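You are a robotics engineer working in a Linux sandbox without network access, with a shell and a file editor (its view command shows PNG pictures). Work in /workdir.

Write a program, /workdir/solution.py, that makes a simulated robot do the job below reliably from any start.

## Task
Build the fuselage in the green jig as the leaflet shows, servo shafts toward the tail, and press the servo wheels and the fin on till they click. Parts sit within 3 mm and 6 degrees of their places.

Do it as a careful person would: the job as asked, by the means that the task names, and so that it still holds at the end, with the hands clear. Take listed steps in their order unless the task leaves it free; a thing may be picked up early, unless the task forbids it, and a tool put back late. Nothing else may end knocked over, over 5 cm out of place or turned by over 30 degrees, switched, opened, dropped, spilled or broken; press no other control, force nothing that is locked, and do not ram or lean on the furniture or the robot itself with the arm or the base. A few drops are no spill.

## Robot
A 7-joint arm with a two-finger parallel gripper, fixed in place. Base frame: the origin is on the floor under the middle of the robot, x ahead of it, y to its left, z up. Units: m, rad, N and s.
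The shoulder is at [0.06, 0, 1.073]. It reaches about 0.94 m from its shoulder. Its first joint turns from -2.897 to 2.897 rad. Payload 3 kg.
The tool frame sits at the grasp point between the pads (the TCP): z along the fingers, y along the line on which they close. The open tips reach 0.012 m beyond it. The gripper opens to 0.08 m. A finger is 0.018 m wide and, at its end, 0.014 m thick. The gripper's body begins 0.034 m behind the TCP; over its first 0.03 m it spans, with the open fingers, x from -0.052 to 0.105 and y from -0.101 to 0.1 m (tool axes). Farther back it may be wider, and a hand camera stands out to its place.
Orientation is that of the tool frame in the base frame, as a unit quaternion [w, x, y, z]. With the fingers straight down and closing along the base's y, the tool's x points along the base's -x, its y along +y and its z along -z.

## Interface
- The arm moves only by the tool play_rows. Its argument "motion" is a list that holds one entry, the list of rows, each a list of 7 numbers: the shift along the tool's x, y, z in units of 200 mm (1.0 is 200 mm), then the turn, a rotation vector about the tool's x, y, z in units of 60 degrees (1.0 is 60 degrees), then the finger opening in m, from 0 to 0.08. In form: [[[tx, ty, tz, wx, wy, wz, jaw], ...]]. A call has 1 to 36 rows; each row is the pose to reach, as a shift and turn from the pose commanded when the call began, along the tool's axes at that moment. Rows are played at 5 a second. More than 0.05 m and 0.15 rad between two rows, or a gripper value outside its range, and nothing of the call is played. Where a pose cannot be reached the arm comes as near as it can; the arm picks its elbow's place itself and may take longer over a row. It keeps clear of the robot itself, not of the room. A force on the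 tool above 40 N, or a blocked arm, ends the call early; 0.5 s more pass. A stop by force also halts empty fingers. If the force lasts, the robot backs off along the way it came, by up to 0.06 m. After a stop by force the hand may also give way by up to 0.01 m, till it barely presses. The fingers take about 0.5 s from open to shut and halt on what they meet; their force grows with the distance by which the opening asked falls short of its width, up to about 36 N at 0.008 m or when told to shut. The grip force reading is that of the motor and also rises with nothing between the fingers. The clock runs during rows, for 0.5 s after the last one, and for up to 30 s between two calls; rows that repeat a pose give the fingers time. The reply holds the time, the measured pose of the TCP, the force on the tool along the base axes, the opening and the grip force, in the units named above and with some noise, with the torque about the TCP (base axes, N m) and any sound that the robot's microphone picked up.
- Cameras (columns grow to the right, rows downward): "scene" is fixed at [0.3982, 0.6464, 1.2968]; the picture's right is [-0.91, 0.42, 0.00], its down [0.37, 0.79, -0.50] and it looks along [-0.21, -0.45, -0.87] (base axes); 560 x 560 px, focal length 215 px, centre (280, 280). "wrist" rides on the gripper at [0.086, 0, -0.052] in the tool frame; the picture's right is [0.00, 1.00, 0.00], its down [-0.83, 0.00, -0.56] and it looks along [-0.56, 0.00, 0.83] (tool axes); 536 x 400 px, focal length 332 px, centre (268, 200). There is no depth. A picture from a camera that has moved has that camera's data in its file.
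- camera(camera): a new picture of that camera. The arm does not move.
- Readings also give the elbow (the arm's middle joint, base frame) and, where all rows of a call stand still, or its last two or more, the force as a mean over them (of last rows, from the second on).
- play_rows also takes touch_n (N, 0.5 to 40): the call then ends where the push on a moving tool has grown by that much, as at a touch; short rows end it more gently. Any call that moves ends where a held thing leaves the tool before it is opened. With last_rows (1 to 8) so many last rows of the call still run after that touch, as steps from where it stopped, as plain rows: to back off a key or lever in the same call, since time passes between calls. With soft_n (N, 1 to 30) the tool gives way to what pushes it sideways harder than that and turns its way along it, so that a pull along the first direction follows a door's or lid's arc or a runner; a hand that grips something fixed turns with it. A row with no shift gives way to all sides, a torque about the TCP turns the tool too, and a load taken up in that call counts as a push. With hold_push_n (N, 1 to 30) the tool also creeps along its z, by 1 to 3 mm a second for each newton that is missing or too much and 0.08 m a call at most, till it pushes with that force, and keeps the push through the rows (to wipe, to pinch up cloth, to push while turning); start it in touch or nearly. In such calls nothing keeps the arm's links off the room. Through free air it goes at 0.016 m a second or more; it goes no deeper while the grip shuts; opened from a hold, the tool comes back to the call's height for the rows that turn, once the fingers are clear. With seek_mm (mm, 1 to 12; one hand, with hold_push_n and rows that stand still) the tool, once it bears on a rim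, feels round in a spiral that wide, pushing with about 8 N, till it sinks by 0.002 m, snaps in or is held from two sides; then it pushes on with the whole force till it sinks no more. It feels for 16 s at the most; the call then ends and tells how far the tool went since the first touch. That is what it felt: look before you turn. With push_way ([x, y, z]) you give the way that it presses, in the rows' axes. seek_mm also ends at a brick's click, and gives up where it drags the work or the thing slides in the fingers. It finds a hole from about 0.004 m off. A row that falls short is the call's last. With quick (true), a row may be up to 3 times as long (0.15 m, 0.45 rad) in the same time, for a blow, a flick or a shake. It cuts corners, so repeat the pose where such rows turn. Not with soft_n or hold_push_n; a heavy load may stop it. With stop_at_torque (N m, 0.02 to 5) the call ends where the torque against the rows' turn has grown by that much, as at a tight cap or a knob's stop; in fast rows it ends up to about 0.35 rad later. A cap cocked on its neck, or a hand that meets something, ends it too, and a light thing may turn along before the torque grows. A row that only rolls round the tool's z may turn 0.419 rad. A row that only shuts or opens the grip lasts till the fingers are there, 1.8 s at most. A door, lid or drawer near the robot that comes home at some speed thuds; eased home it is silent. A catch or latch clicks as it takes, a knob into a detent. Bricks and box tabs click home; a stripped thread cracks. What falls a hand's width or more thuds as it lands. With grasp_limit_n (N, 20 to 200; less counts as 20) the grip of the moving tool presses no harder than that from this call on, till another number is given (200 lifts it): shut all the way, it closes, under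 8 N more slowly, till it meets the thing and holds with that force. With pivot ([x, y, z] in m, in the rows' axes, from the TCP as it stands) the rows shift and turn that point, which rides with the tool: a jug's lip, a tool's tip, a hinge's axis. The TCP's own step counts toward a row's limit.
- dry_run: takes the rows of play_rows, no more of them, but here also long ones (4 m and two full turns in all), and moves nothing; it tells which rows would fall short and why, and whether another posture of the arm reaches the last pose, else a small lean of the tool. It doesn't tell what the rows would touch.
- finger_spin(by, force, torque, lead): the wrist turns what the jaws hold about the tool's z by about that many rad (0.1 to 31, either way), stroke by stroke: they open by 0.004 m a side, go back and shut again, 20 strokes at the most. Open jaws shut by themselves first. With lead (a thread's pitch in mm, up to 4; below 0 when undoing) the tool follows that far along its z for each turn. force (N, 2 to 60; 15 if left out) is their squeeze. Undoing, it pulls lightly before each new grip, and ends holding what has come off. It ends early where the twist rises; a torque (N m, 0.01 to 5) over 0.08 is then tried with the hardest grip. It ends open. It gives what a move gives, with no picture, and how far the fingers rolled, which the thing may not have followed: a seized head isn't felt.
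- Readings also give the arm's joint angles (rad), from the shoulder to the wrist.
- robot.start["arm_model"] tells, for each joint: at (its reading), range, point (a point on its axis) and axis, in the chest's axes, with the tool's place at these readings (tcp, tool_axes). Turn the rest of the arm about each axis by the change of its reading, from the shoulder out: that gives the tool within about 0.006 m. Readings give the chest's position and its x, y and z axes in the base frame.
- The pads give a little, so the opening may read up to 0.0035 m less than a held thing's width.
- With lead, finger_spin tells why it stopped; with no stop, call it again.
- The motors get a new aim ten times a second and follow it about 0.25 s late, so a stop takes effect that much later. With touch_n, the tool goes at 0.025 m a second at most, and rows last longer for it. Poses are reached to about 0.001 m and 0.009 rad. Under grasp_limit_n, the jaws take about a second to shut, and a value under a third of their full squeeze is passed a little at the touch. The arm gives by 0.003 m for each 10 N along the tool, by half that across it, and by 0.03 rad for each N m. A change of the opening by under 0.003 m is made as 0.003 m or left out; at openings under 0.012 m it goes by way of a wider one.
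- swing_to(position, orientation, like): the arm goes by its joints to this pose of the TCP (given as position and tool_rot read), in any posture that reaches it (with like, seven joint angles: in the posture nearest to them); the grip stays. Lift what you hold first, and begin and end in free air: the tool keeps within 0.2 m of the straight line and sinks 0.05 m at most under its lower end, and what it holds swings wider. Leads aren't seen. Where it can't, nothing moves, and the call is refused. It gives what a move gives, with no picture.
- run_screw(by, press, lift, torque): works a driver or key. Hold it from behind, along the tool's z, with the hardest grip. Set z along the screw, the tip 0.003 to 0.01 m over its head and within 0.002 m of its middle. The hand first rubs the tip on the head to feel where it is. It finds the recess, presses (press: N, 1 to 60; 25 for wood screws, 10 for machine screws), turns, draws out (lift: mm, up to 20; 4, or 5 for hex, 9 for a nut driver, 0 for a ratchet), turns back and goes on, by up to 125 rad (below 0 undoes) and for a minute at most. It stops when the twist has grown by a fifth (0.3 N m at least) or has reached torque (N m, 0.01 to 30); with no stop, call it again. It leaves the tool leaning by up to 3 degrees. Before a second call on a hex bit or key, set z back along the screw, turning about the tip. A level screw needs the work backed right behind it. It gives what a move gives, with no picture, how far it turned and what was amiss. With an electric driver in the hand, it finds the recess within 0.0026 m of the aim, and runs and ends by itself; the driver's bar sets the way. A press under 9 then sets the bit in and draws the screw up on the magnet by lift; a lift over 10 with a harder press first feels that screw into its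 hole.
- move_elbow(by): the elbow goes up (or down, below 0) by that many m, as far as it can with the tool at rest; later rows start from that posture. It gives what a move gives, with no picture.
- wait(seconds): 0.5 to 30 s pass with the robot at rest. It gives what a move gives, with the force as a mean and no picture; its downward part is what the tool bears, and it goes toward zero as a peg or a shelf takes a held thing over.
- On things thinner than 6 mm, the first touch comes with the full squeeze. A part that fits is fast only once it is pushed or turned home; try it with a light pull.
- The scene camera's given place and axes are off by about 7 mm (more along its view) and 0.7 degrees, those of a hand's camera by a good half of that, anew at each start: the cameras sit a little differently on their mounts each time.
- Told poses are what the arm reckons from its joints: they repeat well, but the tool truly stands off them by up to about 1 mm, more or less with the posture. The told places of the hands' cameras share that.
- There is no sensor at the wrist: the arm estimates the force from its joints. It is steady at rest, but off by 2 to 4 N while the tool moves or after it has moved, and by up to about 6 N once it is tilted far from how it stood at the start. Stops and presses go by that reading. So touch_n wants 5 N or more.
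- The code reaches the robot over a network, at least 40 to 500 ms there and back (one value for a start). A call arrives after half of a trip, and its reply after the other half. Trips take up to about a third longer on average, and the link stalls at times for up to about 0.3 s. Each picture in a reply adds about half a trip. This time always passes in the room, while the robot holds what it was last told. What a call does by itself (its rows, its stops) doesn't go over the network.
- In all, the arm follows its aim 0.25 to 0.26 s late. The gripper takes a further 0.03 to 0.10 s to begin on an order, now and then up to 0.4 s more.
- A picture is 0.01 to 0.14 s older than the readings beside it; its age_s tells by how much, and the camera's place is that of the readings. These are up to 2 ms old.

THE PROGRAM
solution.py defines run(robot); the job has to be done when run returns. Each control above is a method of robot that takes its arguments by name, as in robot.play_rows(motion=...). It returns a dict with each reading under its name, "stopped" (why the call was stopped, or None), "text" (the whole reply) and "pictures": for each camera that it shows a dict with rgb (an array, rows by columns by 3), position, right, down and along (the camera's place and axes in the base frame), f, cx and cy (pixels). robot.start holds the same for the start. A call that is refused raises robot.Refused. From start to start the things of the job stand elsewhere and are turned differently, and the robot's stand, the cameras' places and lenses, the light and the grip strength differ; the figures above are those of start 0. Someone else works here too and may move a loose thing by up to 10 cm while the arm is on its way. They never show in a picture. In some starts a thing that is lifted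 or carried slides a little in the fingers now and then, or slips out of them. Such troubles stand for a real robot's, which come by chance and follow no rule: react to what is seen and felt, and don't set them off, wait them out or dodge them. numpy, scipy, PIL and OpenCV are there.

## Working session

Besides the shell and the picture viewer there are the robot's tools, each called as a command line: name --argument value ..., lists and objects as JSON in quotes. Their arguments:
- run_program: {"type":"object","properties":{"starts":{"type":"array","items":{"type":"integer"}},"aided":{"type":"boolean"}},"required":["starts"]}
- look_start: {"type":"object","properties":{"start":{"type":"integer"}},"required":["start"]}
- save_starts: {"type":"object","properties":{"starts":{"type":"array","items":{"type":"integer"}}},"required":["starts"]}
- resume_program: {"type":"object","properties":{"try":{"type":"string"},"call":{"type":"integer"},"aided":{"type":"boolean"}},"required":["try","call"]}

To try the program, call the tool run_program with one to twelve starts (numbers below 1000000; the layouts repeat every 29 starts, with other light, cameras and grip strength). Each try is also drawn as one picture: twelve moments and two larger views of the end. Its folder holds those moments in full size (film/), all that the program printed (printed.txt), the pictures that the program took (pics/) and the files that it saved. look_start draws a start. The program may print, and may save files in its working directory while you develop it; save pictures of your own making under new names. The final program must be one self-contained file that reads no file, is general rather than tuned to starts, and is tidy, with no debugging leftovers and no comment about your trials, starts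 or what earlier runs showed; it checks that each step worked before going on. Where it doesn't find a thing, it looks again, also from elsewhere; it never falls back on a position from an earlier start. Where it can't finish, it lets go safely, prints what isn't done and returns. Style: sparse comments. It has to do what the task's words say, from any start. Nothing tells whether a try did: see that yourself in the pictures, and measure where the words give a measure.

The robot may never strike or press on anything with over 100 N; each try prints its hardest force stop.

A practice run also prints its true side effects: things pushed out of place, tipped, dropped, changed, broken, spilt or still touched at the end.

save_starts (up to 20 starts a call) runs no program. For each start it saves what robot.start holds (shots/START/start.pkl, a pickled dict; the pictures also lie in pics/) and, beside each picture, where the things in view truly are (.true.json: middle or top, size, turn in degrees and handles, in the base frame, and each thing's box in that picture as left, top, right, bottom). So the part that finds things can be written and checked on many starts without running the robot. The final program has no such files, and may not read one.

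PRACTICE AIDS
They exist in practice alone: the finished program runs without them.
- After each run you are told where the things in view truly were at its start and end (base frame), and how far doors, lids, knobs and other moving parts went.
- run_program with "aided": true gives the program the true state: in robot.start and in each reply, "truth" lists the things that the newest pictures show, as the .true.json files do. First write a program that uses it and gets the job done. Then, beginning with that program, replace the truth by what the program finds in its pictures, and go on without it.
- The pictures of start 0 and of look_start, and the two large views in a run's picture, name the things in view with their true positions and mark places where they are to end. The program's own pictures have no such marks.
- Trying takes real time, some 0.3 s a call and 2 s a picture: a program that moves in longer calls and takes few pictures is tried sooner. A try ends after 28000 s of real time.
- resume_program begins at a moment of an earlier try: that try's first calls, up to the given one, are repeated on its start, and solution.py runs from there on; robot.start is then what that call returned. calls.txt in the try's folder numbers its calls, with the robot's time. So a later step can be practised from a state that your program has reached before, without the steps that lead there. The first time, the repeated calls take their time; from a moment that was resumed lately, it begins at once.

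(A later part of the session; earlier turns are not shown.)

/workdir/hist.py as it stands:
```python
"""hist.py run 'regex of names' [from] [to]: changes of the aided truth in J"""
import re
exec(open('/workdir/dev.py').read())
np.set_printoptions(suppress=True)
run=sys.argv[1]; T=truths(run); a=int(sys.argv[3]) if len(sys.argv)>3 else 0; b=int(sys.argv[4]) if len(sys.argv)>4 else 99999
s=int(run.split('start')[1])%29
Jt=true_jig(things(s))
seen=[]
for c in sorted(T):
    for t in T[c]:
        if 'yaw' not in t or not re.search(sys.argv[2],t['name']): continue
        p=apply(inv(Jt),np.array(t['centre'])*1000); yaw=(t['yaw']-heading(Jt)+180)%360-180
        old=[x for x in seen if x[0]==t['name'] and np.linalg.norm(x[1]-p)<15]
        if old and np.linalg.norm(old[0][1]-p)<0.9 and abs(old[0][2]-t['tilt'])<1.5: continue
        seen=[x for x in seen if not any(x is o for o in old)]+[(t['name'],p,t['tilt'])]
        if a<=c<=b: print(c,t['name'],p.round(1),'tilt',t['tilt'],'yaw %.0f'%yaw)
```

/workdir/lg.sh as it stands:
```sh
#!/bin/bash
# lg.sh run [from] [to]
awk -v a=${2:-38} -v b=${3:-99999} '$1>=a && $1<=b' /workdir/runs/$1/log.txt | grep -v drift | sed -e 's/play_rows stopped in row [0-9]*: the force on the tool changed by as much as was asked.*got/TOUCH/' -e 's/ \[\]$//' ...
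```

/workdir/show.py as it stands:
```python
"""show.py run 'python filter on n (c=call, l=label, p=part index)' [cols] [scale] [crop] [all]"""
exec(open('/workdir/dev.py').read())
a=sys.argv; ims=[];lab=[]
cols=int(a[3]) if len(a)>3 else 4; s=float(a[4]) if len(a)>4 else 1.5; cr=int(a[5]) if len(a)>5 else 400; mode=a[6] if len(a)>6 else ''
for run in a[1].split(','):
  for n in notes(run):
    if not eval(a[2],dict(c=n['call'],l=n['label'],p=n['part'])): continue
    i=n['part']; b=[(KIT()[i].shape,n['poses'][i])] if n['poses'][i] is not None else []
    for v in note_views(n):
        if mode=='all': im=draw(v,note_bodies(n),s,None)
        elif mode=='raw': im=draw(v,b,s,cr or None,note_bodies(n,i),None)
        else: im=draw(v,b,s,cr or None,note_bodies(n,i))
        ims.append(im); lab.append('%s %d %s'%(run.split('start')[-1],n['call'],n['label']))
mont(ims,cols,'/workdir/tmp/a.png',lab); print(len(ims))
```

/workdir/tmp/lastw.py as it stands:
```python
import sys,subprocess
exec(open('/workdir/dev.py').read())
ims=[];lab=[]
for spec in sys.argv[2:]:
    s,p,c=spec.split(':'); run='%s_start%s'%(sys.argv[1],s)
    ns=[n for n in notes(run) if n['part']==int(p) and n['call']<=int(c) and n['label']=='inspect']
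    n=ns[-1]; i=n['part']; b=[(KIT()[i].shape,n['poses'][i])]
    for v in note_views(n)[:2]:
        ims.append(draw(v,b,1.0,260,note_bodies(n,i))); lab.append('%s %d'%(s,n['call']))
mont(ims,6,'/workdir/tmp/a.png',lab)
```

View /workdir/tmp/a.png

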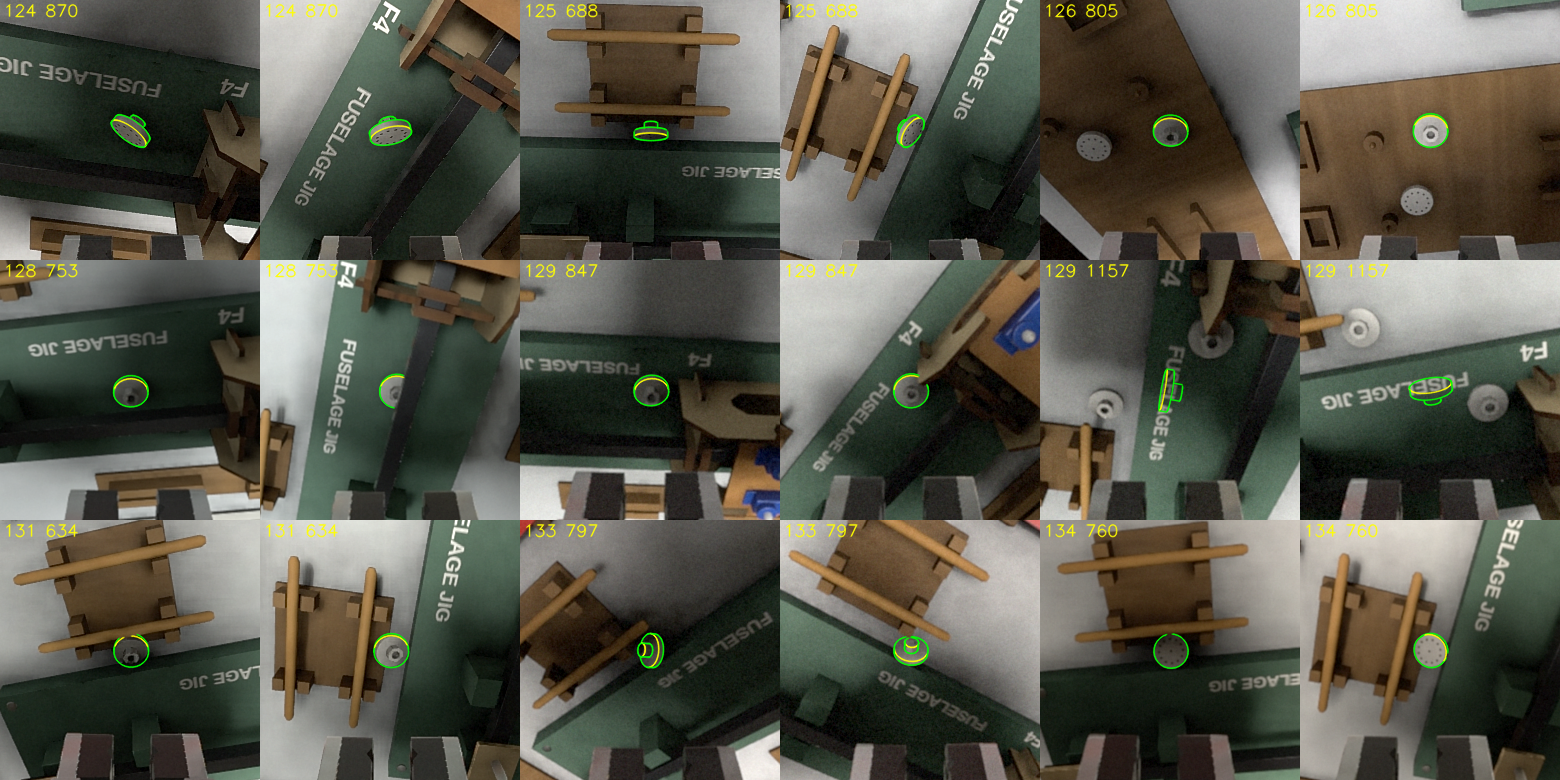

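```bash
cd /workdir; for d in runs/02[0-9]_* runs/031_*; do [ -f $d/log.txt ] && awk -v d=$d '/ DROP /{skip=$1+6} /gripped/{g=$1} / plan | aside /{p=$3" "$4} /slipped out/ && $1>skip {print d, $1, "grip@"g, $3,$4,$5}' $d/log.txt; done; cat src/c_search.py
```

```text
runs/020_start61 56 grip@52 the boom slipped
runs/020_start61 258 grip@254 the low former
runs/020_start62 802 grip@799 the hatch slipped
runs/020_start64 559 grip@557 the servo wheel
runs/020_start65 630 grip@629 the servo plate
runs/020_start67 527 grip@524 the servo wheel
runs/020_start69 344 grip@343 the side slipped
runs/023_start71 332 grip@329 the side slipped
runs/023_start74 266 grip@259 the low former
runs/023_start79 900 grip@886 the hatch slipped
runs/023_start80 888 grip@876 the hatch slipped
runs/029_start115 317 grip@314 the low former
runs/029_start115 551 grip@548 the side slipped
runs/029_start115 892 grip@888 the servo slipped
runs/029_start115 1425 grip@1420 the tailplane slipped
runs/029_start117 501 grip@498 the servo plate
runs/029_start119 114 grip@110 the battery slipped
runs/031_start123 721 grip@720 the servo plate
runs/031_start126 544 grip@541 the servo plate
runs/031_start126 707 grip@704 the servo slipped
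runs/031_start126 769 grip@766 the servo wheel
runs/031_start134 2082 grip@2075 the hatch slipped


# ---------------------------------------------------------------- looking for parts

# log of red over green, of blue over green, and of brightness, all against the table's
PAINTS = {'table': (0, 0, 0), 'paper': (0.02, -0.05, 0), 'green': (-0.24, -0.16, -0.55), 'floor': (0.14, -0.27, 0),
          'rack': (0.29, -0.4, -0.9), 'wood': (0.18, -0.3, -0.5), 'ply': (0.37, -0.53, -0.7),
          'dowel': (0.3, -0.5, -0.4), 'black': (0, 0.01, -1.35), 'grey': (-0.02, 0.02, -0.7),
          'white': (0.04, -0.03, -0.2), 'red': (1.2, -0.13, -0.85), 'navy': (-0.2, 0.3, -1.4),
          'blue': (-0.19, 0.53, -1.1), 'yellow': (0.23, -1.3, -0.8), 'burnt': (0.38, -0.33, -1.3)}
LABELS = {paint: k for k, paint in enumerate([*PAINTS, 'beyond', 'hand'])}
RANDOM = np.random.default_rng(0)


class Clues:
    """A view at half size, compared with the bodies that are known to be in it."""

    def __init__(self, view, bodies):
        self.view = view
        small = cv2.resize(view.smooth, None, fx=0.5, fy=0.5, interpolation=cv2.INTER_AREA)
        self.labels = np.full(small.shape[:2], LABELS['beyond'], np.uint8)
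        self.outlines = np.zeros_like(self.labels)
        self.add([(TABLE, np.eye(4)), (FIXTURES, np.eye(4)), *bodies])
        logs = np.log(small + 6)
        light = logs.mean(2)
        known = self.labels < len(PAINTS)
        expected = np.array([*PAINTS.values(), (0, 0, 0), (0, 0, 0)], np.float32)[self.labels]
        tones = np.dstack([logs[..., 0] - logs[..., 1], logs[..., 2] - logs[..., 1], light])
        plain = np.isin(self.labels, [LABELS[p] for p in ('table', 'green', 'floor')]) & (small.max(2) < 250)
        self.tones = tones - np.median((tones - expected)[plain if plain.sum() > 300 else ...].reshape(-1, 3), 0)
        self.noise = 0.9 / np.exp(light)
        shade = np.where(known, self.tones[..., 2] - expected[..., 2], -0.2)
        window = int(view.f * 22 / max(view.camera[2, 3], 100)) * 2 + 1
        self.tones[..., 2] -= (cv2.medianBlur(np.clip(shade * 50 + 170, 0, 255).astype(np.uint8), window) - 170.0) / 50
        dx, dy = (cv2.Sobel(np.log(view.smooth + 20), -1, *way) / 8 for way in ((1, 0), (0, 1)))
        slant = np.dstack([(dy * dy - dx * dx).sum(2), -2 * (dx * dy).sum(2)])
        slant /= (np.linalg.norm(slant, axis=2) + 0.07 ** 2)[..., None]
        self.slant = cv2.resize(slant, None, fx=0.5, fy=0.5, interpolation=cv2.INTER_AREA)

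    def add(self, bodies):
        view = self.view
        prisms = [(apply(T, p.corners)[:, 2].max(), p, T) for shape, T in bodies for p in shape.prisms]
        fingers = [(1e3, p, view.camera @ T) for shape, T in view.hand for p in shape.prisms]
        for _, prism, T in sorted(prisms, key=lambda entry: entry[0]) + fingers:
            faces = self.faces(prism, T)
            cv2.fillPoly(self.outlines, faces[:len(prism.rings)], 0, shift=2)
            for face in faces[len(prism.rings):]:
                cv2.fillPoly(self.labels, [face], LABELS[prism.side_paint], shift=2)
            cv2.fillPoly(self.labels, faces[:len(prism.rings)], LABELS[prism.paint], shift=2)
            cv2.polylines(self.outlines, faces, True, 1, 2, shift=2)
        self.maps = {}

    def faces(self, prism, T):
        """The rings of the near end, then the near sides, in quarters of the small picture's pixels."""
        to_camera = inv(self.view.camera) @ T
        eye = inv(to_camera)[:3, 3] @ prism.axes
        near = prism.hi if eye[2] > prism.lo else prism.lo
        ends = [[prism.lift(corner, w) for corner in (prism.a, prism.b)] for w in (prism.lo, prism.hi)]
        sides = np.stack([*ends[0], *ends[1][::-1]], 1)[((eye[:2] - prism.a) * prism.normal).sum(1) > 0]
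        polygons = [apply(to_camera, face) for face in [*(prism.lift(ring, near) for ring in prism.rings), *sides]]
        return [((c[:, :2] / c[:, 2:] * self.view.f + self.view.centre - 0.5) * 2).astype(np.int32)
                for c in map(in_front, polygons)]

    def density(self, paint):
        tone = np.array(PAINTS[paint], np.float32)
        depth = np.linalg.norm(tone[:2])
        u, v = tone[:2] / depth if depth else (1, 0)
        a, b, light = (self.tones - tone).transpose(2, 0, 1)
        gloss = 0.3 if paint in ('red', 'navy', 'blue', 'yellow') else 0.13
        base = 0.012 if paint == 'table' else 0.02
        spreads = (base + gloss * depth + self.noise, base + gloss * depth / 4 + self.noise,
                   0.16 if paint == 'table' else 0.25 if paint in ('rack', 'green', 'floor', 'paper') else 0.4)
        misfit = sum((x / s) ** 2 for x, s in zip((a * u + b * v, b * u - a * v, light), spreads))
        return (1 + misfit / 6) ** -4.5 / (15 * spreads[0] * spreads[1] * spreads[2])

    def evidence(self, paint):
        """From -1 to 1: how much better the paint explains each pixel than what is known to be there."""
        if 'known' not in self.maps:
            known = np.zeros(self.labels.shape, np.float32)
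            for name, label in LABELS.items():
                there = cv2.dilate((self.labels == label).astype(np.uint8), np.ones((3, 3), np.uint8))
                if name in PAINTS and there.any():
                    known = np.maximum(known, self.density(name) * there)
            self.maps['known'] = known
        if paint not in self.maps:
            own, known = self.density(paint), self.maps['known']
            trust = np.ones(len(LABELS), np.float32)
            trust[[LABELS['paper'], LABELS['beyond'], LABELS['hand']]] = 0.5, 0.3, 0
            trust[[LABELS['table'], LABELS['paper']]] *= 0.35 if paint == 'white' else 1
            self.maps[paint] = (own - known - 0.1) / (own + known + 0.2) * trust[self.labels]
        return self.maps[paint]

    def layers(self, paints, blur):
        """The paints' evidence and the unexplained edges, blurred by some mm, with an empty border."""
        fresh = np.where(self.labels == LABELS['hand'], 0, 1 - 0.6 * self.outlines)[..., None].astype(np.float32)
        stack = np.dstack([*(self.evidence(p) for p in paints), self.slant * fresh])
        sigma = max(0.5, blur * self.view.f / 2 / max(self.view.camera[2, 3], 100))
        stack = cv2.GaussianBlur(stack, (0, 0), sigma)
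        stack[..., -2:] *= 0.7 + 1.2 * sigma
        return np.pad(stack, ((1, 1), (1, 1), (0, 0)))


def in_front(polygon, near=20):
    """A polygon in a camera's axes, cut off where it comes too near."""
    ahead = polygon[:, 2] > near
    if ahead.all():
        return polygon
    kept = []
    for a, b in zip(polygon, np.roll(polygon, -1, 0)):
        kept += [a] if a[2] > near else []
        kept += [a + (b - a) * (near - a[2]) / (b[2] - a[2])] if (a[2] > near) != (b[2] > near) else []
    return np.array(kept or [(-1e3, 0, near)])


class Scorer:
    """Rates many poses of a shape at once by a few of its surface and edge points."""

    def __init__(self, shape, clues, blur, count):
        paints = sorted(set(shape.skin_paint))
        skin = RANDOM.choice(len(shape.skin), count)
        share = shape.share * np.where(shape.bend < 0.87, 1, 0.15)
        edge = RANDOM.choice(len(shape.points), count, p=share / share.sum())
        self.points = np.c_[np.vstack([shape.skin[skin], shape.points[edge]]), np.ones(2 * count)].T.astype(np.float32)
        normals = np.vstack([shape.skin_normal[skin], shape.n1[edge], shape.n2[edge]])
        feet = np.vstack([shape.skin[skin], shape.points[edge], shape.points[edge]])
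        self.planes = np.c_[normals, -(normals * feet).sum(1)].T.astype(np.float32)
        self.tangent = shape.tangent[edge].T.astype(np.float32)
        self.sharp = (shape.bend[edge] < 0.87) * np.float32(0.4)
        self.paint = np.searchsorted(paints, shape.skin_paint[skin])
        self.layers = [(c.view, c.layers(paints, blur)) for c in clues]
        self.middle, self.count = shape.middle, count

    def __call__(self, poses):
        total, views, n = np.zeros(len(poses)), np.zeros(len(poses)), self.count
        middles = place_all(poses, self.middle[None])[:, 0]
        for view, layers in self.layers:
            shown = np.flatnonzero(view.inside(view.project(middles), -40))
            to_camera = (inv(view.camera) @ poses[shown])[:, :3].astype(np.float32)
            x, y, z = (to_camera @ self.points).transpose(1, 0, 2)
            z = np.maximum(z, 20)
            x, y = x / z, y / z
            rows, columns, depth = layers.shape
            cell = (np.clip(y * (view.f / 2) + (view.centre[1] + 2.5) / 2, 0, rows - 1).astype(np.int32) * columns
                    + np.clip(x * (view.f / 2) + (view.centre[0] + 2.5) / 2, 0, columns - 1).astype(np.int32)) * depth
            eye = -np.einsum('nij,ni->nj', to_camera[..., :3], to_camera[..., 3])
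            facing = (eye @ self.planes[:3] + self.planes[3]) / np.linalg.norm(eye - self.middle, axis=1)[:, None]
            flat = layers.ravel()
            colour = flat[cell[:, :n] + self.paint]
            tx, ty, tz = (to_camera[..., :3] @ self.tangent).transpose(1, 0, 2)
            tx, ty = tx - x[:, n:] * tz, ty - y[:, n:] * tz
            slant = ((tx * tx - ty * ty) * flat[cell[:, n:] + depth - 2]
                     + 2 * tx * ty * flat[cell[:, n:] + depth - 1]) / (np.hypot(tx, ty) + 1e-6)
            one, other = facing[:, n:2 * n] > 0, facing[:, 2 * n:] > 0
            total[shown] += (4 * (colour * np.maximum(facing[:, :n], 0)).mean(1)
                             + 2.5 * (slant * ((one != other) + (one & other) * self.sharp)).mean(1))
            views[shown] += (colour != 0).mean(1)
        return total / (views + 0.7)


def proposals(shape, clues, count):
    """Random resting poses that put the shape over pixels of its own paint."""
    names, areas = np.unique(shape.skin_paint, return_counts=True)
    paint = names[areas.argmax()]
    odds = [(np.maximum(cv2.blur(c.evidence(paint), (2, 2)) - 0.3, 0) + 0.01 * (1 - c.outlines) * (c.labels == 0)
             * np.linalg.norm(c.slant, axis=2) ** 2 + 1e-6).ravel() * (c.labels.ravel() < len(PAINTS)) for c in clues]
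    source = RANDOM.choice(len(clues), count, p=unit(np.sqrt([float(o.sum()) + 1e-9 for o in odds])) ** 2)
    faces = np.array([(0, 0, 0)] * 9 + [(1, 0, 0), (-1, 0, 0)] * 2 + [(0, 1, 0), (0, -1, 0), (2, 0, 0)]) * math.pi / 2
    lean = RANDOM.normal(size=(count, 3)) * (0.4, 0.4, 0) * RANDOM.choice([0, 0, 0.3, 1], (count, 1))
    axes = (Rotation.from_rotvec(RANDOM.uniform(0, 2 * math.pi, (count, 1)) * EZ) * Rotation.from_rotvec(lean)
            * Rotation.from_rotvec(RANDOM.choice(faces, count))).as_matrix()
    poses = np.tile(np.eye(4), (count, 1, 1))
    poses[:, :3, :3] = axes
    rest = np.where(RANDOM.random(count) < 0.85, RANDOM.choice([0, 0, 4, 4, 8, 16], count), RANDOM.uniform(0, 80, count))
    poses[:, 2, 3] = rest - (axes[:, 2] @ shape.corners.T).min(1)
    spots = np.einsum('nij,nj->ni', axes, RANDOM.choice(shape.skin[shape.skin_paint == paint], count))
    for k, (clue, chance) in enumerate(zip(clues, odds)):
        mine = source == k
        cells = np.searchsorted(np.cumsum(chance, dtype=float), RANDOM.random(mine.sum()) * chance.sum(dtype=float))
        pixels = np.c_[cells % clue.labels.shape[1], cells // clue.labels.shape[1]] * 2 + 0.5
        heights = (poses[mine, 2, 3] + spots[mine, 2])[:, None]
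        poses[mine, :2, 3] = (clue.view.at_height(pixels, heights) - spots[mine])[:, :2]
    middles = place_all(poses, shape.middle[None])[:, 0, :2]
    return poses[((middles > TABLE.low[:2]) & (middles < TABLE.high[:2])).all(1)]


def climb(shape, poses, clues, level=False):
    """Improves the best of many poses by ever smaller random steps, and returns the few that lead."""
    half = (shape.high - shape.low) / 2
    arms = np.sqrt((half ** 2).sum() - half ** 2) + 4
    pace = min(6.0, 2.5 + half.max() / 20)
    scorer = Scorer(shape, clues, 0.6 * pace, 48)
    scores = scorer(poses)
    for k, (kept, tries, size) in enumerate([(120, 10, 1), (60, 14, 1), (36, 20, 0.8), (24, 24, 0.6), (16, 30, 0.45),
                                             (12, 36, 0.3), (8, 40, 0.2), (8, 40, 0.15)]):
        if k == 3:
            scorer = Scorer(shape, clues, 1.0, 150)
        poses = poses[np.argsort(-scores)[:kept]]
        steps = RANDOM.normal(size=(len(poses), tries, 6)) * (RANDOM.random((len(poses), tries, 6)) < 0.5) * pace * size
        steps[:, 0] = 0
        steps = steps.reshape(-1, 6)
        children = np.repeat(poses, tries, 0)
        middles = place_all(children, shape.middle[None])[:, 0] + steps[:, :3] * (1, 1, 0.6 * (not level))
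        if level:
            children[:, :3, :3] = Rotation.from_rotvec(steps[:, 5:] / arms[2] * EZ).as_matrix() @ children[:, :3, :3]
        else:
            children[:, :3, :3] = children[:, :3, :3] @ Rotation.from_rotvec(steps[:, 3:] / arms).as_matrix()
        children[:, :3, 3] = middles - children[:, :3, :3] @ shape.middle
        scores = scorer(children).reshape(-1, tries)
        poses, scores = children[np.arange(len(poses)) * tries + scores.argmax(1)], scores.max(1)
    order = np.argsort(-scores)
    return poses[order], scores[order]


CUBE_TURNS = [pose(axes=R) for R in Rotation.create_group('O').as_matrix()]


def agreement(shape, T, clues, others):
    """From -1 to 1: how well the colours in the views go with the shape at this pose."""
    picks = np.arange(0, len(shape.skin), 1 + len(shape.skin) // 500)
    points, normals, paints = apply(T, shape.skin[picks]), shape.skin_normal[picks] @ T[:3, :3].T, shape.skin_paint[picks]
    total, area = 0.0, 1.0
    for clue in clues:
        facing = (unit(clue.view.camera[:3, 3] - points) * normals).sum(1)
        shown = facing > 0.25
        shown[shown] = clue.view.visible(points[shown], [(shape, T), *others])
        for paint in set(paints[shown]):
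            mine = shown & (paints == paint)
            total += facing[mine] @ sample(clue.evidence(paint), clue.view.project(points[mine]) / 2 - 0.25)
            area += facing[mine].sum()
    return total / area


def best_views(clues, shape, T, count=4):
    """The views that show most of a body, and from nearest."""
    points = apply(T, shape.skin[::1 + len(shape.skin) // 40])

    def worth(clue):
        return clue.view.visible(points, []).mean() ** 2 / np.linalg.norm(clue.view.camera[:3, 3] - points.mean(0))

    return sorted([c for c in clues if worth(c) > 0], key=worth)[-count:]


class Sighting:
    """A pose of a shape, fitted to the views and rated by its edges and colours."""

    def __init__(self, shape, guess, clues, others, prior=None, reaches=(5, 3, 2.5)):
        fit = Fit(shape, guess, [c.view for c in clues], others, prior, reaches)
        self.pose, self.prior, self.edges = fit.pose, prior, fit.score * fit.samples / (fit.samples + 5)
        self.colours = agreement(shape, fit.pose, clues, others)
        self.quality = self.edges + 0.4 * self.colours

    @property
    def found(self):
        return self.quality > 0.42 and self.edges > 0.24 and self.colours > -0.15


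def tool_prior(hold, mm, degrees):
    """How well a body's pose is known, given in the axes of the frame that holds it."""
    carry = adjoint(hold)
    return carry.T @ stiffness(mm, degrees) @ carry


def levelled(shape, T):
    """The pose turned about the shape's middle so that it lies on its nearest face."""
    k = np.abs(T[2, :3]).argmax()
    up = T[:3, k] * np.sign(T[2, k])
    middle = apply(T, shape.middle)
    return pose(middle, rotation(unit(np.cross(up, EZ)) * math.acos(min(up[2], 1)))) @ shift(*-middle) @ T


def rested(shape, T, room):
    """The pose lying flat on what is under it, or None where that is not level ground."""
    T = levelled(shape, T)
    points = apply(T, shape.cloud)
    bottom = points[:, 2].min()
    ground = room.height(points[points[:, 2] < bottom + 0.5], 2)
    level = np.median(ground)
    return shift(z=level - bottom) @ T if abs(level - bottom) < 9 and (np.abs(ground - level) < 0.3).mean() > 0.55 else None


def misplacement(shape, T, others, room):
    """Roughly in mm: how far a pose floats over all else, or is sunk into it."""
    picks = slice(0, None, 1 + len(shape.skin) // 150)
    core = apply(T, shape.skin[picks] - 1.3 * shape.skin_normal[picks])
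    sunk = np.any([other.contains(apply(inv(place), core)) for other, place in others], 0).mean()
    floating, lowest = room.gap([T], shape.cloud, 3)[0], apply(T, shape.corners)[:, 2].min()
    return max(floating - 2, 0) + max(-lowest - 1.5, 0) + 30 * sunk


def settle(shape, guesses, clues, others, room):
    """The best sighting near one of the guesses. Lying flat and being upright count in its favour."""
    ranked = []
    for guess in guesses:
        near = best_views(clues, shape, guess, 5)
        free = Sighting(shape, guess, near, others, stiffness(3, 8))
        ranked.append((0, free))
        flat = rested(shape, free.pose, room) if (shape.high - shape.low).max() < 90 else None
        if flat is not None:
            prior = tool_prior(pose(axes=flat[:3, :3]), (3, 3, 0.12), (0.25, 0.25, 8))
            ranked.append((0.07, Sighting(shape, flat, near, others, prior, (8, 4, 2.5))))
    for _, seen in ranked:
        seen.quality -= 0.025 * misplacement(shape, seen.pose, others, room)
    return max(ranked, key=lambda entry: entry[0] + entry[1].quality + 0.03 * entry[1].pose[2, 2])[1]


def label_upright(shape, T, views, others):
    """From -1 to 1: how clearly the bold heading of a box's label is toward its top."""
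    x, y, z = shape.high
    u, v = np.meshgrid(np.arange(3 - x, x - 3, 0.4), np.linspace(3 - z, z - 3, int(5 * z)))
    band = np.sign(v) * (np.abs(v) > z - 14)
    lead, total = 0.0, 0.004
    for view, sign in itertools.product(views, (-1, 1)):
        points = apply(T, np.dstack([u, np.full(u.shape, sign * y), v]))
        facing = sign * unit(view.camera[:3, 3] - T[:3, 3]) @ T[:3, 1]
        if facing > 0.2:
            shown = view.visible(points.reshape(-1, 3), others).reshape(u.shape)
            light = np.log(sample(view.smooth[..., 1], view.project(points)) + 10)
            ink = cv2.morphologyEx(light, cv2.MORPH_BLACKHAT, np.ones((1, 13))) * (shown & shown[::-1]) * facing
            lead, total = lead + (ink * band).mean(), total + (ink * band ** 2).mean()
    return lead / total


def search(shape, clues, others, room, hints=()):
    """The best sighting of a shape anywhere in the views."""
    poses, _ = climb(shape, np.array([*proposals(shape, clues, 5000), *hints] or [np.eye(4)]), clues)
    about = [shift(*shape.middle) @ R @ shift(*-shape.middle) for R in CUBE_TURNS]
    near = best_views(clues, shape, poses[0], 5)
    turned = np.array([poses[0] @ R for R in about])
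    upright, _ = climb(shape, turned[turned[:, 2, 2] > 0.5], near)
    turned, _ = climb(shape, turned, near)
    leaders = []
    for T in [*hints, *turned[:3], upright[0], *poses[:3]]:
        if all(max(apart(T, other)) > 3 for other in leaders):
            leaders.append(T)
    return settle(shape, leaders, clues, others, room)
```

```bash
cd /workdir; python3 tmp/lastw.py 031 132:11:9999 132:14:9999 132:17:9999 133:14:9999 133:15:9999 124:17:9999; grep -nE "DROP|TROUBLE|aside|plan|=====" runs/031_start124/log.txt | awk '$1+0>0' | sed -n '/===== 14/,/===== 15/p' | cut -c1-170 | cut -d: -f2-
```

```text
872 ===== 14 dowel clock 1613.20 cpu 159.90 real 1554.70
905 plan dowel (107.0 0.0 72.0|0.0 0.0 0.0) (0.0 46.0 1.0|-90.0 0.0 180.0) 6 20.00 28.00 False 2.15
918 DROP dowel (400.8 -22.1 73.2|69.0 0.1 0.1) from 70.20
921 TROUBLE the dowel slipped out of the fingers 
924 ===== 14 dowel clock 1693.20 cpu 161.56 real 1601.23
949 aside dowel (410.0 -80.0 19.0|90.0 0.0 0.0) (0.0 46.8 11.0|90.0 -10.0 180.0) 6 20.00 20.00 False 7.47
972 ===== 14 dowel clock 1771.80 cpu 167.63 real 1660.61
1008 plan dowel (107.0 0.0 72.0|0.0 0.0 0.0) (0.0 -46.0 3.0|90.0 0.0 180.0) 6 20.00 20.00 False 2.19
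1097 ===== 14 dowel clock 1986.60 cpu 173.00 real 1813.27
1105 aside dowel (410.0 -80.0 19.0|90.0 0.0 0.0) (0.0 44.2 1.0|-90.0 -10.0 180.0) 6 20.00 20.00 False 6.19
1120 TROUBLE the dowel met something on its way 
1122 TROUBLE again the dowel met something on its way
1124 TROUBLE again the dowel met something on its way
1127 TROUBLE again the dowel met something on its way
1131 ===== 14 dowel clock 2056.80 cpu 177.03 real 1890.06
1167 TROUBLE the dowel cannot be gripped 
1168 ===== 14 dowel clock 2113.00 cpu 186.12 real 1940.99
1193 TROUBLE the dowel cannot be gripped 
1194 ===== 15 dowel clock 2148.90 cpu 192.58 real 1975.02
```

View /workdir/tmp/a.png

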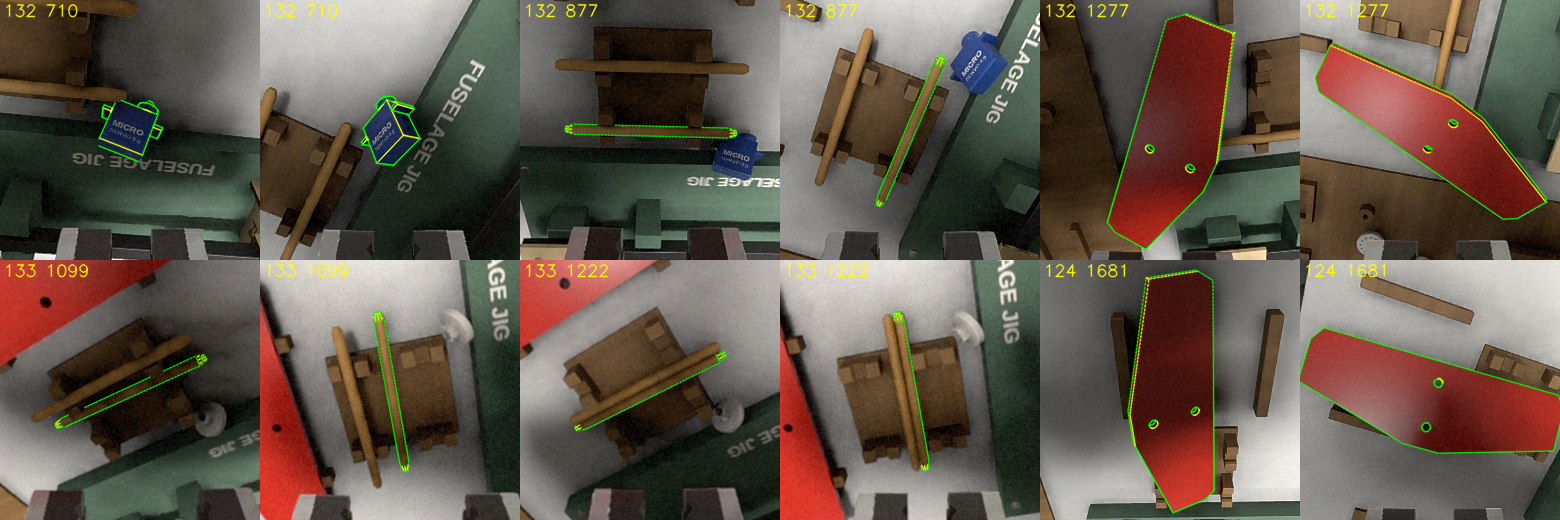

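```bash
cd /workdir; W=150 ./lg.sh 031_start124 1008 1131 | grep -v -E "drift|firm|base " | head -70; python3 hist.py 031_start124 "dowel" 1000 1135 | head -30
```

```text
1008 plan dowel (107.0 0 72.0|0 0 0) (0 -46.0 3.0|90.0 0 180.0) 6 20.00 20.00 False 2.19
1014 pre-grasp .60 .62 [0 -.2 .1|-.5 0 -.2]
1016 down False False 22.51 [2.8, -1.9, 0] [-.6 .6 0|.1 .1 -.2]
1018 gripped 4.80 6 [2.9, -1.9, 0] [-.6 .4 .1|.1 .1 -.2]
1024 in hand False [0 0 0|0 -.2 0]
1027 in hand False [0 0 0|0 -.2 0]
1028 lined up [.4 .2 0|.2 -.1 .1]
1029 pushed 84.75 [-.2, -.7, .7] [-84.7 .2 -.1|.1 -.2 .1]
1031 in hand False [0 0 0|0 -.3 0]
1032 pushed 68.33 [0, -2.4, -.4] [-68.3 .2 .1|0 -.2 .1]
1034 in hand False [-.1 .1 0|0 -.3 -.1]
1034 entered False [[0, 0, 0], [-1.0, -.6, .1]]
1035 pushed 22.78 [2.0, -1.0, 0] [-22.8 0 .3|-.3 .2 .1]
1037 in hand False [0 0 .1|0 .8 0]
1038 pushed 10.18 [-.2, -2.0, 1.1] [-10.2 .2 .2|.1 .1 .1]
1040 in hand False [0 0 0|0 .2 0]
1040 entered False [[-1.6, .2, -.1], [.2, .3, 0]]
1041 pushed .63 [.6, -4.1, 1.1] [-.6 -.1 .2|0 .2 .1]
1041 centre [1.2, .2, 0]
1042 centre [-.2, .2, 0]
1057 squared 252 0 65.90 [.5, .4, .9]
1070 squared 39 0 65.90 [3.0, .7, 1.2]
1080 !! play_rows TOUCH 
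1080 evened [-13.4 -.6 -.8|0 .2 -.4] [-.8, -2.9, 1.4]
1087 evened [.1 .2 -.1|0 -.2 -.1] [2.0, .3, -1.2]
1096 check dowel .53 .78 [.1 -13.8 -.6|-.2 0 -.5]
1097 ===== 14 dowel clock 1986.60 cpu 173.00 real 1813.27
1105 find dowel (106.8 -17.7 68.8|.3 .1 -12.9) .58 .75 .87 2
1105 aside dowel (410.0 -80.0 19.0|90.0 0 0) (0 44.2 1.0|-90.0 -10.0 180.0) 6 20.00 20.00 False 6.19
1111 pre-grasp .66 .68 [-.1 0 .2|-.1 0 .2]
1113 down False False 79.48 [1.6, -1.4, .7] [-.2 .6 -.1|.2 0 0]
1115 gripped 5.20 6 [1.7, -1.4, .7] [-.3 .6 -.1|.2 0 0]
1120 !! play_rows TOUCH 
1120 TROUBLE the dowel met something on its way 
1122 !! play_rows TOUCH 
1122 TROUBLE again the dowel met something on its way
1124 !! play_rows TOUCH 
1124 TROUBLE again the dowel met something on its way
1127 !! play_rows TOUCH 
1127 TROUBLE again the dowel met something on its way
1128 !! play_rows TOUCH 
1131 ===== 14 dowel clock 2056.80 cpu 177.03 real 1890.06
1019 wing dowel [389.4 -80.1  44. ] tilt 170 yaw 90
1021 wing dowel [ 160.2 -131.    57. ] tilt 170 yaw -180
1022 wing dowel [ 105.8 -116.1   86. ] tilt 170 yaw -180
1023 wing dowel [ 106.5 -116.9   86. ] tilt 170 yaw -180
1025 wing dowel [ 107.2 -116.1   72. ] tilt 170 yaw -180
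1028 wing dowel [ 107.2 -109.1   72. ] tilt 170 yaw -180
1032 wing dowel [107.2 -92.1  72. ] tilt 170 yaw -180
1035 wing dowel [106.5 -47.6  72. ] tilt 170 yaw -180
1038 wing dowel [107.2 -34.1  72. ] tilt 170 yaw -180
1041 wing dowel [105.8 -24.2  72. ] tilt 170 yaw -180
1042 wing dowel [107.2 -24.2  72. ] tilt 170 yaw -180
1043 wing dowel [107.2 -24.2  71. ] tilt 165 yaw 178
1079 wing dowel [107.2 -22.8  70. ] tilt 165 yaw 178
1080 wing dowel [105.8 -15.7  70. ] tilt 164 yaw 178
1081 wing dowel [106.5 -17.9  69. ] tilt 164 yaw 178
1116 wing dowel [106.5 -81.5  92. ] tilt 171 yaw -180
1117 wing dowel [106.5 -87.2  94. ] tilt 171 yaw -180
1118 wing dowel [105.8 -87.9 119. ] tilt 171 yaw -180
1120 wing dowel [ 222.5 -128.2   89. ] tilt 129 yaw 169
1122 wing dowel [ 225.3 -142.3   84. ] tilt 128 yaw 170
1124 wing dowel [ 224.6 -140.2   82. ] tilt 127 yaw 169
1126 wing dowel [126.3 -47.6 151. ] tilt 130 yaw 179
1127 wing dowel [105.8 -25.6 147. ] tilt 140 yaw 179
1129 wing dowel [104.4 -14.3  91. ] tilt 149 yaw 157
1130 wing dowel [105.1 -12.2  85. ] tilt 134 yaw 153
```

```bash
cd /workdir; grep -nE "TROUBLE|plan|=====|check|evened|entered" runs/031_start134/log.txt | sed -n '/===== 14/,/===== 15/p' | cut -c1-150 | cut -d: -f2- | head -40
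```

```text
830 ===== 14 dowel clock 1651.00 cpu 168.33 real 1614.85
863 plan dowel (107.0 0.0 72.0|0.0 0.0 0.0) (0.0 46.5 3.0|-90.0 -10.0 180.0) 6 20.00 28.00 False 2.77
879 TROUBLE the dowel slipped out of the fingers 
882 ===== 14 dowel clock 1737.50 cpu 170.01 real 1662.91
912 ===== 14 dowel clock 1795.70 cpu 173.48 real 1706.84
950 plan dowel (107.0 0.0 72.0|0.0 0.0 0.0) (0.0 -46.0 3.0|90.0 0.0 180.0) 6 20.00 20.00 False 2.70
976 entered False [[0.0, 0.0, 0.0], [0.0, 0.0, 0.0]]
982 entered True [[0.0, 0.0, 0.0], [0.6, -0.3, 0.1]]
991 entered False [[0.0, 0.0, 0.0], [-0.0, 4.2, 0.2]]
1000 entered True [[0.0, 0.0, 0.0], [0.3, 4.8, 0.3]]
1017 entered False [[0.0, 0.0, 0.0], [0.1, -1.5, -0.0]]
1023 entered False [[0.0, 0.0, 0.0], [-0.1, 4.0, 0.0]]
1033 entered True [[0.0, 0.0, 0.0], [-0.6, 3.1, 0.2]]
1043 entered True [[0.0, 0.0, 0.0], [0.0, 2.7, -0.1]]
1061 entered False [[0.0, 0.0, 0.0], [-0.0, -1.0, -0.1]]
1067 entered True [[0.0, 0.0, 0.0], [0.1, -0.6, 0.1]]
1076 entered True [[0.0, 0.0, 0.0], [-0.1, -1.3, -0.5]]
1085 entered True [[0.0, 0.0, 0.0], [-0.3, 1.7, 0.2]]
1090 TROUBLE the dowel does not go in 
1092 TROUBLE again the dowel met something on its way
1094 TROUBLE again the dowel met something on its way
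1096 TROUBLE again the dowel met something on its way
1100 ===== 14 dowel clock 2139.70 cpu 193.09 real 2264.73
1124 TROUBLE the dowel cannot be gripped 
1125 ===== 14 dowel clock 2178.30 cpu 198.15 real 2298.08
1193 find tailplane (422.6 -190.5 13.7|89.7 -0.8 0.5) 0.71 0.56 0.94 11
1250 find tailplane (422.7 -190.7 13.9|89.9 -1.3 -0.1) 0.67 0.39 0.82 11
1314 find tailplane (422.6 -190.8 13.7|89.6 -1.4 0.2) 0.66 0.64 0.92 11
1314 TROUBLE the dowel was not found 
1315 ===== 15 dowel clock 2499.10 cpu 251.72 real 2558.58
```

```bash
cd /workdir; python3 hist.py 031_start124 "dowel" 900 1020 | head -30; W=150 ./lg.sh 031_start124 940 1008 | grep -v -E "drift|firm|base " | head -30;  python3 show.py 031_start124 "p==14 and 940<c<1026" 4 0.8 0
```

```text
916 wing dowel [409.9 -80.8  44. ] tilt 9 yaw 90
918 wing dowel [400.7 -22.1  73. ] tilt 9 yaw 69
919 wing dowel [380.2 -32.7  19. ] tilt 153 yaw -112
959 wing dowel [380.2 -32.7  19. ] tilt 151 yaw -112
961 wing dowel [380.9 -33.4  44. ] tilt 151 yaw -112
963 wing dowel [428.9 -80.1  45. ] tilt 152 yaw 114
964 wing dowel [409.9 -79.4  44. ] tilt 152 yaw 90
965 wing dowel [410.6 -80.1  44. ] tilt 152 yaw 90
967 wing dowel [404.9 -80.1  72. ] tilt 128 yaw 69
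968 wing dowel [404.9 -80.1  53. ] tilt 129 yaw 69
969 wing dowel [389.4 -80.1  19. ] tilt 171 yaw 90
1019 wing dowel [389.4 -80.1  44. ] tilt 170 yaw 90
942 find dowel (380.2 -33.3 19.7|-111.9 -3.9 -.2) .70 .91 1.06 5
949 find dowel (380.3 -33.1 19.2|-111.9 12.1 -.4) .68 .92 1.05 2
949 aside dowel (410.0 -80.0 19.0|90.0 0 0) (0 46.8 11.0|90.0 -10.0 180.0) 6 20.00 20.00 False 7.47
955 pre-grasp .60 .93 [-.1 0 -.3|-.1 0 -.3]
957 !! play_rows TOUCH 
957 down True True 30.02 [3.4, -1.9, 1.6] [.3 .2 -.2|-.1 -.1 .1]
960 gripped 4.80 6 [3.4, -2.0, .1] [.2 .2 .6|-.1 -.1 .1]
966   pivot .71 -.48 (39.05 47.65)
966 in hand True [14.3 .1 -4.8|0 45.6 0]
968 set down [.2 .3 -3.8|.5 -.6 .1]
972 ===== 14 dowel clock 1771.80 cpu 167.63 real 1660.61
981 find dowel (412.7 -79.7 19.2|90.6 -.6 .5) .51 .31 .63 2
993 squared 252 0 65.90 [1.0, -1.0, 1.9]
1006 squared 39 0 65.90 [2.3, -.4, 2.4]
1008 plan dowel (107.0 0 72.0|0 0 0) (0 -46.0 3.0|90.0 0 180.0) 6 20.00 20.00 False 2.19
11
```

View /workdir/tmp/a.png

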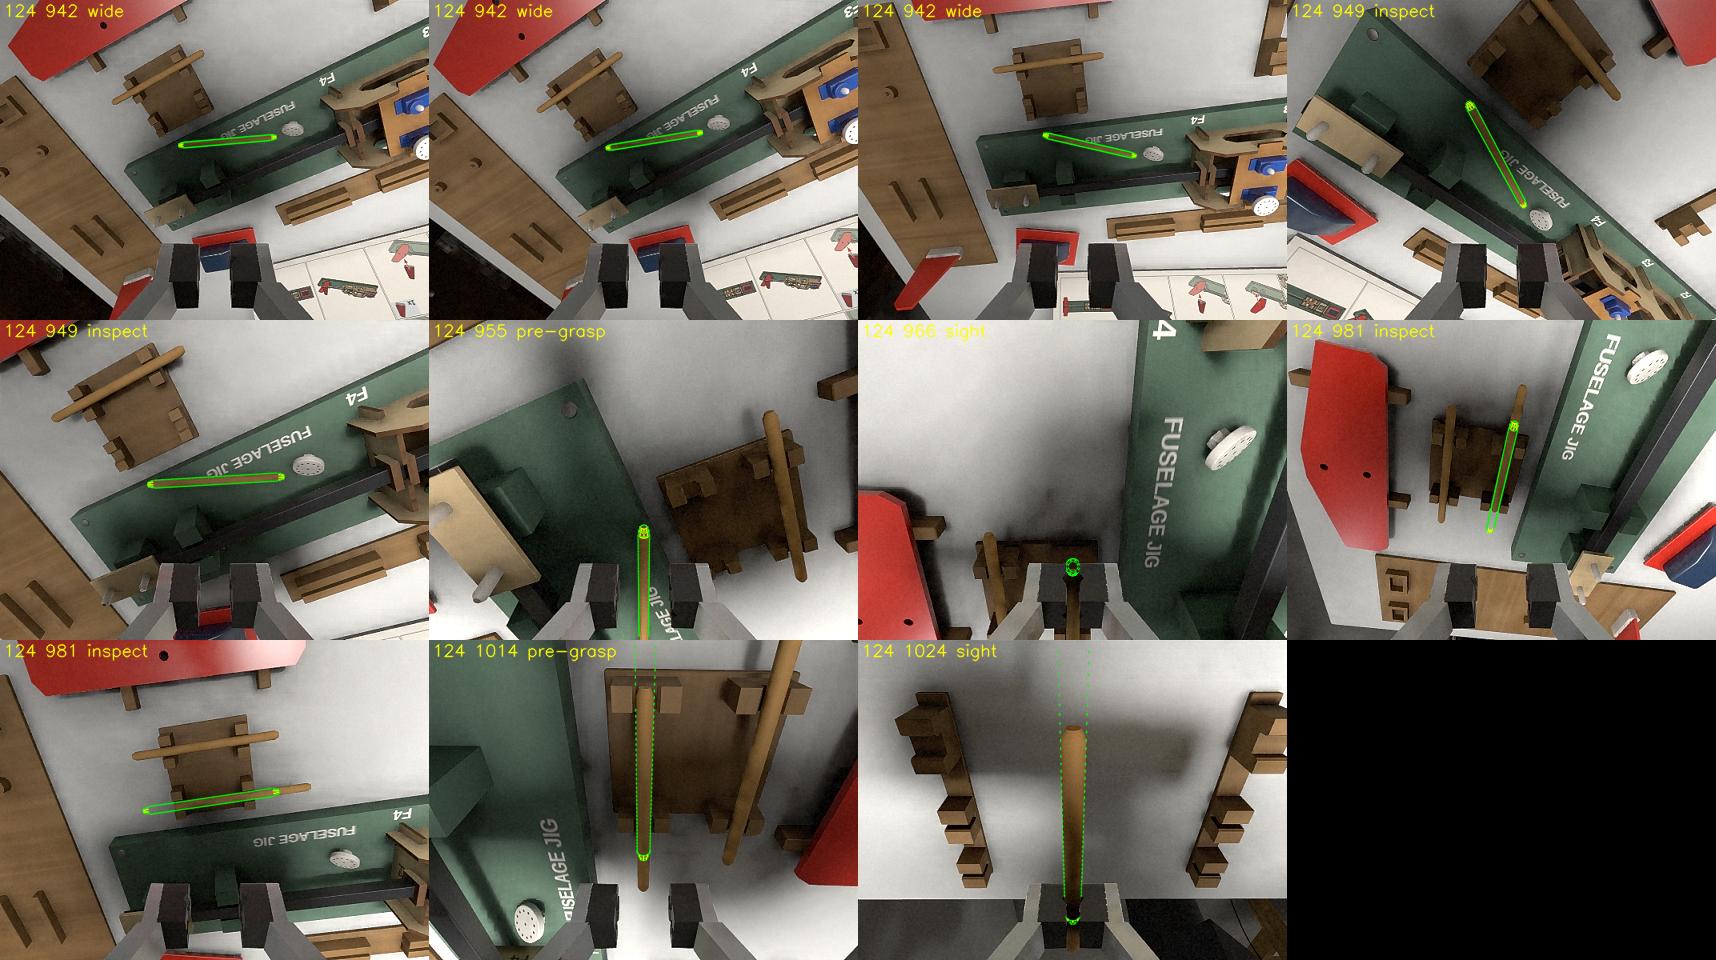

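```bash
cd /workdir; python3 hist.py 031_start134 "dowel" 880 975 | head -30; W=150 ./lg.sh 031_start134 885 972 | grep -v -E "drift|firm|base " | head -30; echo; grep -E "TROUBLE|plan|aside|=====|!!" runs/031_start123/log.txt | sed -n '/===== 8/,/===== 14/p' | cut -c1-150 | head -50
```

```text
900 wing dowel [373. -40.  20.] tilt 12 yaw 83
902 wing dowel [373. -40.  44.] tilt 12 yaw 83
904 wing dowel [405. -74.  45.] tilt 12 yaw 90
905 wing dowel [410. -80.  44.] tilt 12 yaw 90
908 wing dowel [410. -80.  34.] tilt 12 yaw 90
909 wing dowel [410. -79.  19.] tilt 11 yaw 90
959 wing dowel [410. -80.  20.] tilt 12 yaw 90
960 wing dowel [410. -79.  20.] tilt 12 yaw 90
961 wing dowel [411. -79.  44.] tilt 12 yaw 90
963 wing dowel [ 132. -107.   84.] tilt 13 yaw -180
964 wing dowel [107. -92.  87.] tilt 13 yaw -180
967 wing dowel [107. -92.  74.] tilt 13 yaw -180
970 wing dowel [108. -84.  73.] tilt 13 yaw -180
971 wing dowel [107. -84.  73.] tilt 13 yaw -180
974 wing dowel [107. -68.  73.] tilt 13 yaw -180
891 find dowel (373.1 -40.3 19.2|82.7 -5.3 -.8) .51 .94 .89 2
891 aside dowel (410.0 -80.0 19.0|90.0 0 0) (0 6.8 12.0|-90.0 10.0 180.0) 6 15.00 20.00 False 7.17
897 pre-grasp .45 .90 [.1 -.2 .3|1.3 0 .2]
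899 down False False 31.37 [.5, 1.7, 1.2] [-.3 .4 .3|-.1 -.3 -.1]
901 gripped 4.80 6 [.4, 1.6, 1.2] [-.3 .3 .4|-.1 -.3 -.1]
907 in hand False [-.1 0 -.3|0 -.3 -.3]
909 !! play_rows TOUCH 
909 set down [.6 -.2 .1|0 -.2 0]
912 ===== 14 dowel clock 1795.70 cpu 173.48 real 1706.84
922 find dowel (410.4 -79.5 19.2|90.2 7.1 .6) .62 .70 .90 2
934 squared 252 0 66.00 [-.9, .4, 3.2]
948 squared 39 0 66.00 [-.3, 1.4, .3]
950 plan dowel (107.0 0 72.0|0 0 0) (0 -46.0 3.0|90.0 0 180.0) 6 20.00 20.00 False 2.70
956 pre-grasp .64 .81 [-.1 0 -.4|-.1 -.1 -.2]
958 down False False 21.83 [-.9, .7, .7] [-.1 .2 -.3|.1 0 .2]
960 gripped 4.80 6 [-1.8, .8, .7] [-.1 .1 -.1|.1 0 .2]
966 in hand False [0 -.1 .1|0 -.4 .1]
969 in hand False [0 -.1 0|0 -.6 .1]
970 lined up [.3 .4 -.1|-.1 -.1 .3]
971 pushed 84.43 [0, -.1, .5] [-84.4 -.3 -.8|-.1 -.1 .2]

390 ===== 8 boom clock 744.70 cpu 80.49 real 870.15
423 plan boom (330.0 0.0 43.0|0.0 0.0 0.0) (5.0 0.0 8.0|180.0 0.0 180.0) 10 24.00 24.00 False 0.85
439 TROUBLE the boom slipped out of the fingers 
442 ===== 8 boom clock 835.70 cpu 87.24 real 927.32
460 aside hatch (-80.0 -125.0 5.0|60.0 0.0 0.0) (24.0 0.0 18.0|180.0 0.0 180.0) 36 50.00 50.00 False 3.48
476 TROUBLE the hatch slipped out of the fingers 
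479 ===== 8 boom clock 935.50 cpu 111.37 real 1025.90
564 find tailplane (431.7 -205.4 13.9|87.7 -0.8 0.3) 0.77 0.55 0.99 11
579 aside boom (-92.7 -78.7 11.3|-60.0 0.0 25.0) (-60.0 17.3 10.0|-90.0 -60.0 180.0) 14 56.00 28.00 False 11.42
600 !! play_rows TOUCH 
604 ===== 8 boom clock 1154.60 cpu 149.15 real 1237.00
640 plan boom (330.0 0.0 43.0|0.0 0.0 0.0) (50.0 0.0 8.0|180.0 0.0 180.0) 10 24.00 24.00 False 1.32
663 !! play_rows TOUCH 
674 ===== 9 servo plate clock 1298.80 cpu 159.25 real 1356.85
708 plan servo plate (225.0 0.0 60.5|0.0 0.0 0.0) (-4.4 0.0 13.5|0.0 20.0 180.0) 73 80.00 80.00 False 4.19
717 !! play_rows TOUCH 
721 !! play_rows the held thing left the tool 
721 TROUBLE the servo plate slipped out of the fingers 
722 !! play_rows TOUCH 
722 TROUBLE again the hand is caught: stopped in row 1: the force on the tool changed by as much as was asked; the commanded pose now lies on the row'
723 !! play_rows TOUCH 
723 TROUBLE again the hand is caught: stopped in row 1: the force on the tool changed by as much as was asked; the commanded pose now lies on the row'
724 !! play_rows TOUCH 
724 TROUBLE again the hand is caught: stopped in row 1: the force on the tool changed by as much as was asked; the commanded pose now lies on the row'
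725 ===== 9 servo plate clock 1376.80 cpu 161.29 real 1403.85
726 !! play_rows TOUCH 
726 TROUBLE the hand is caught: stopped in row 1: the force on the tool changed by as much as was asked; the commanded pose now lies on the row's line
727 !! play_rows TOUCH 
727 TROUBLE again the hand is caught: stopped in row 1: the force on the tool changed by as much as was asked; the commanded pose now lies on the row'
728 !! play_rows TOUCH 
728 TROUBLE again the hand is caught: stopped in row 1: the force on the tool changed by as much as was asked; the commanded pose now lies on the row'
729 !! play_rows TOUCH 
729 TROUBLE again the hand is caught: stopped in row 1: the force on the tool changed by as much as was asked; the commanded pose now lies on the row'
730 ===== 9 servo plate clock 1383.80 cpu 161.62 real 1409.15
731 !! play_rows TOUCH 
731 TROUBLE the hand is caught: stopped in row 1: the force on the tool changed by as much as was asked; the commanded pose now lies on the row's line
732 !! play_rows TOUCH 
732 TROUBLE again the hand is caught: stopped in row 1: the force on the tool changed by as much as was asked; the commanded pose now lies on the row'
733 !! play_rows TOUCH 
733 TROUBLE again the hand is caught: stopped in row 1: the force on the tool changed by as much as was asked; the commanded pose now lies on the row'
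734 !! play_rows TOUCH 
734 TROUBLE again the hand is caught: stopped in row 1: the force on the tool changed by as much as was asked; the commanded pose now lies on the row'
735 ===== 9 servo plate clock 1390.80 cpu 161.89 real 1414.11
736 !! play_rows TOUCH 
736 TROUBLE the hand is caught: stopped in row 1: the force on the tool changed by as much as was asked; the commanded pose now lies on the row's line
737 !! play_rows TOUCH 
737 TROUBLE again the hand is caught: stopped in row 1: the force on the tool changed by as much as was asked; the commanded pose now lies on the row'
738 !! play_rows TOUCH 
738 TROUBLE again the hand is caught: stopped in row 1: the force on the tool changed by as much as was asked; the commanded pose now lies on the row'
739 !! play_rows TOUCH 
```

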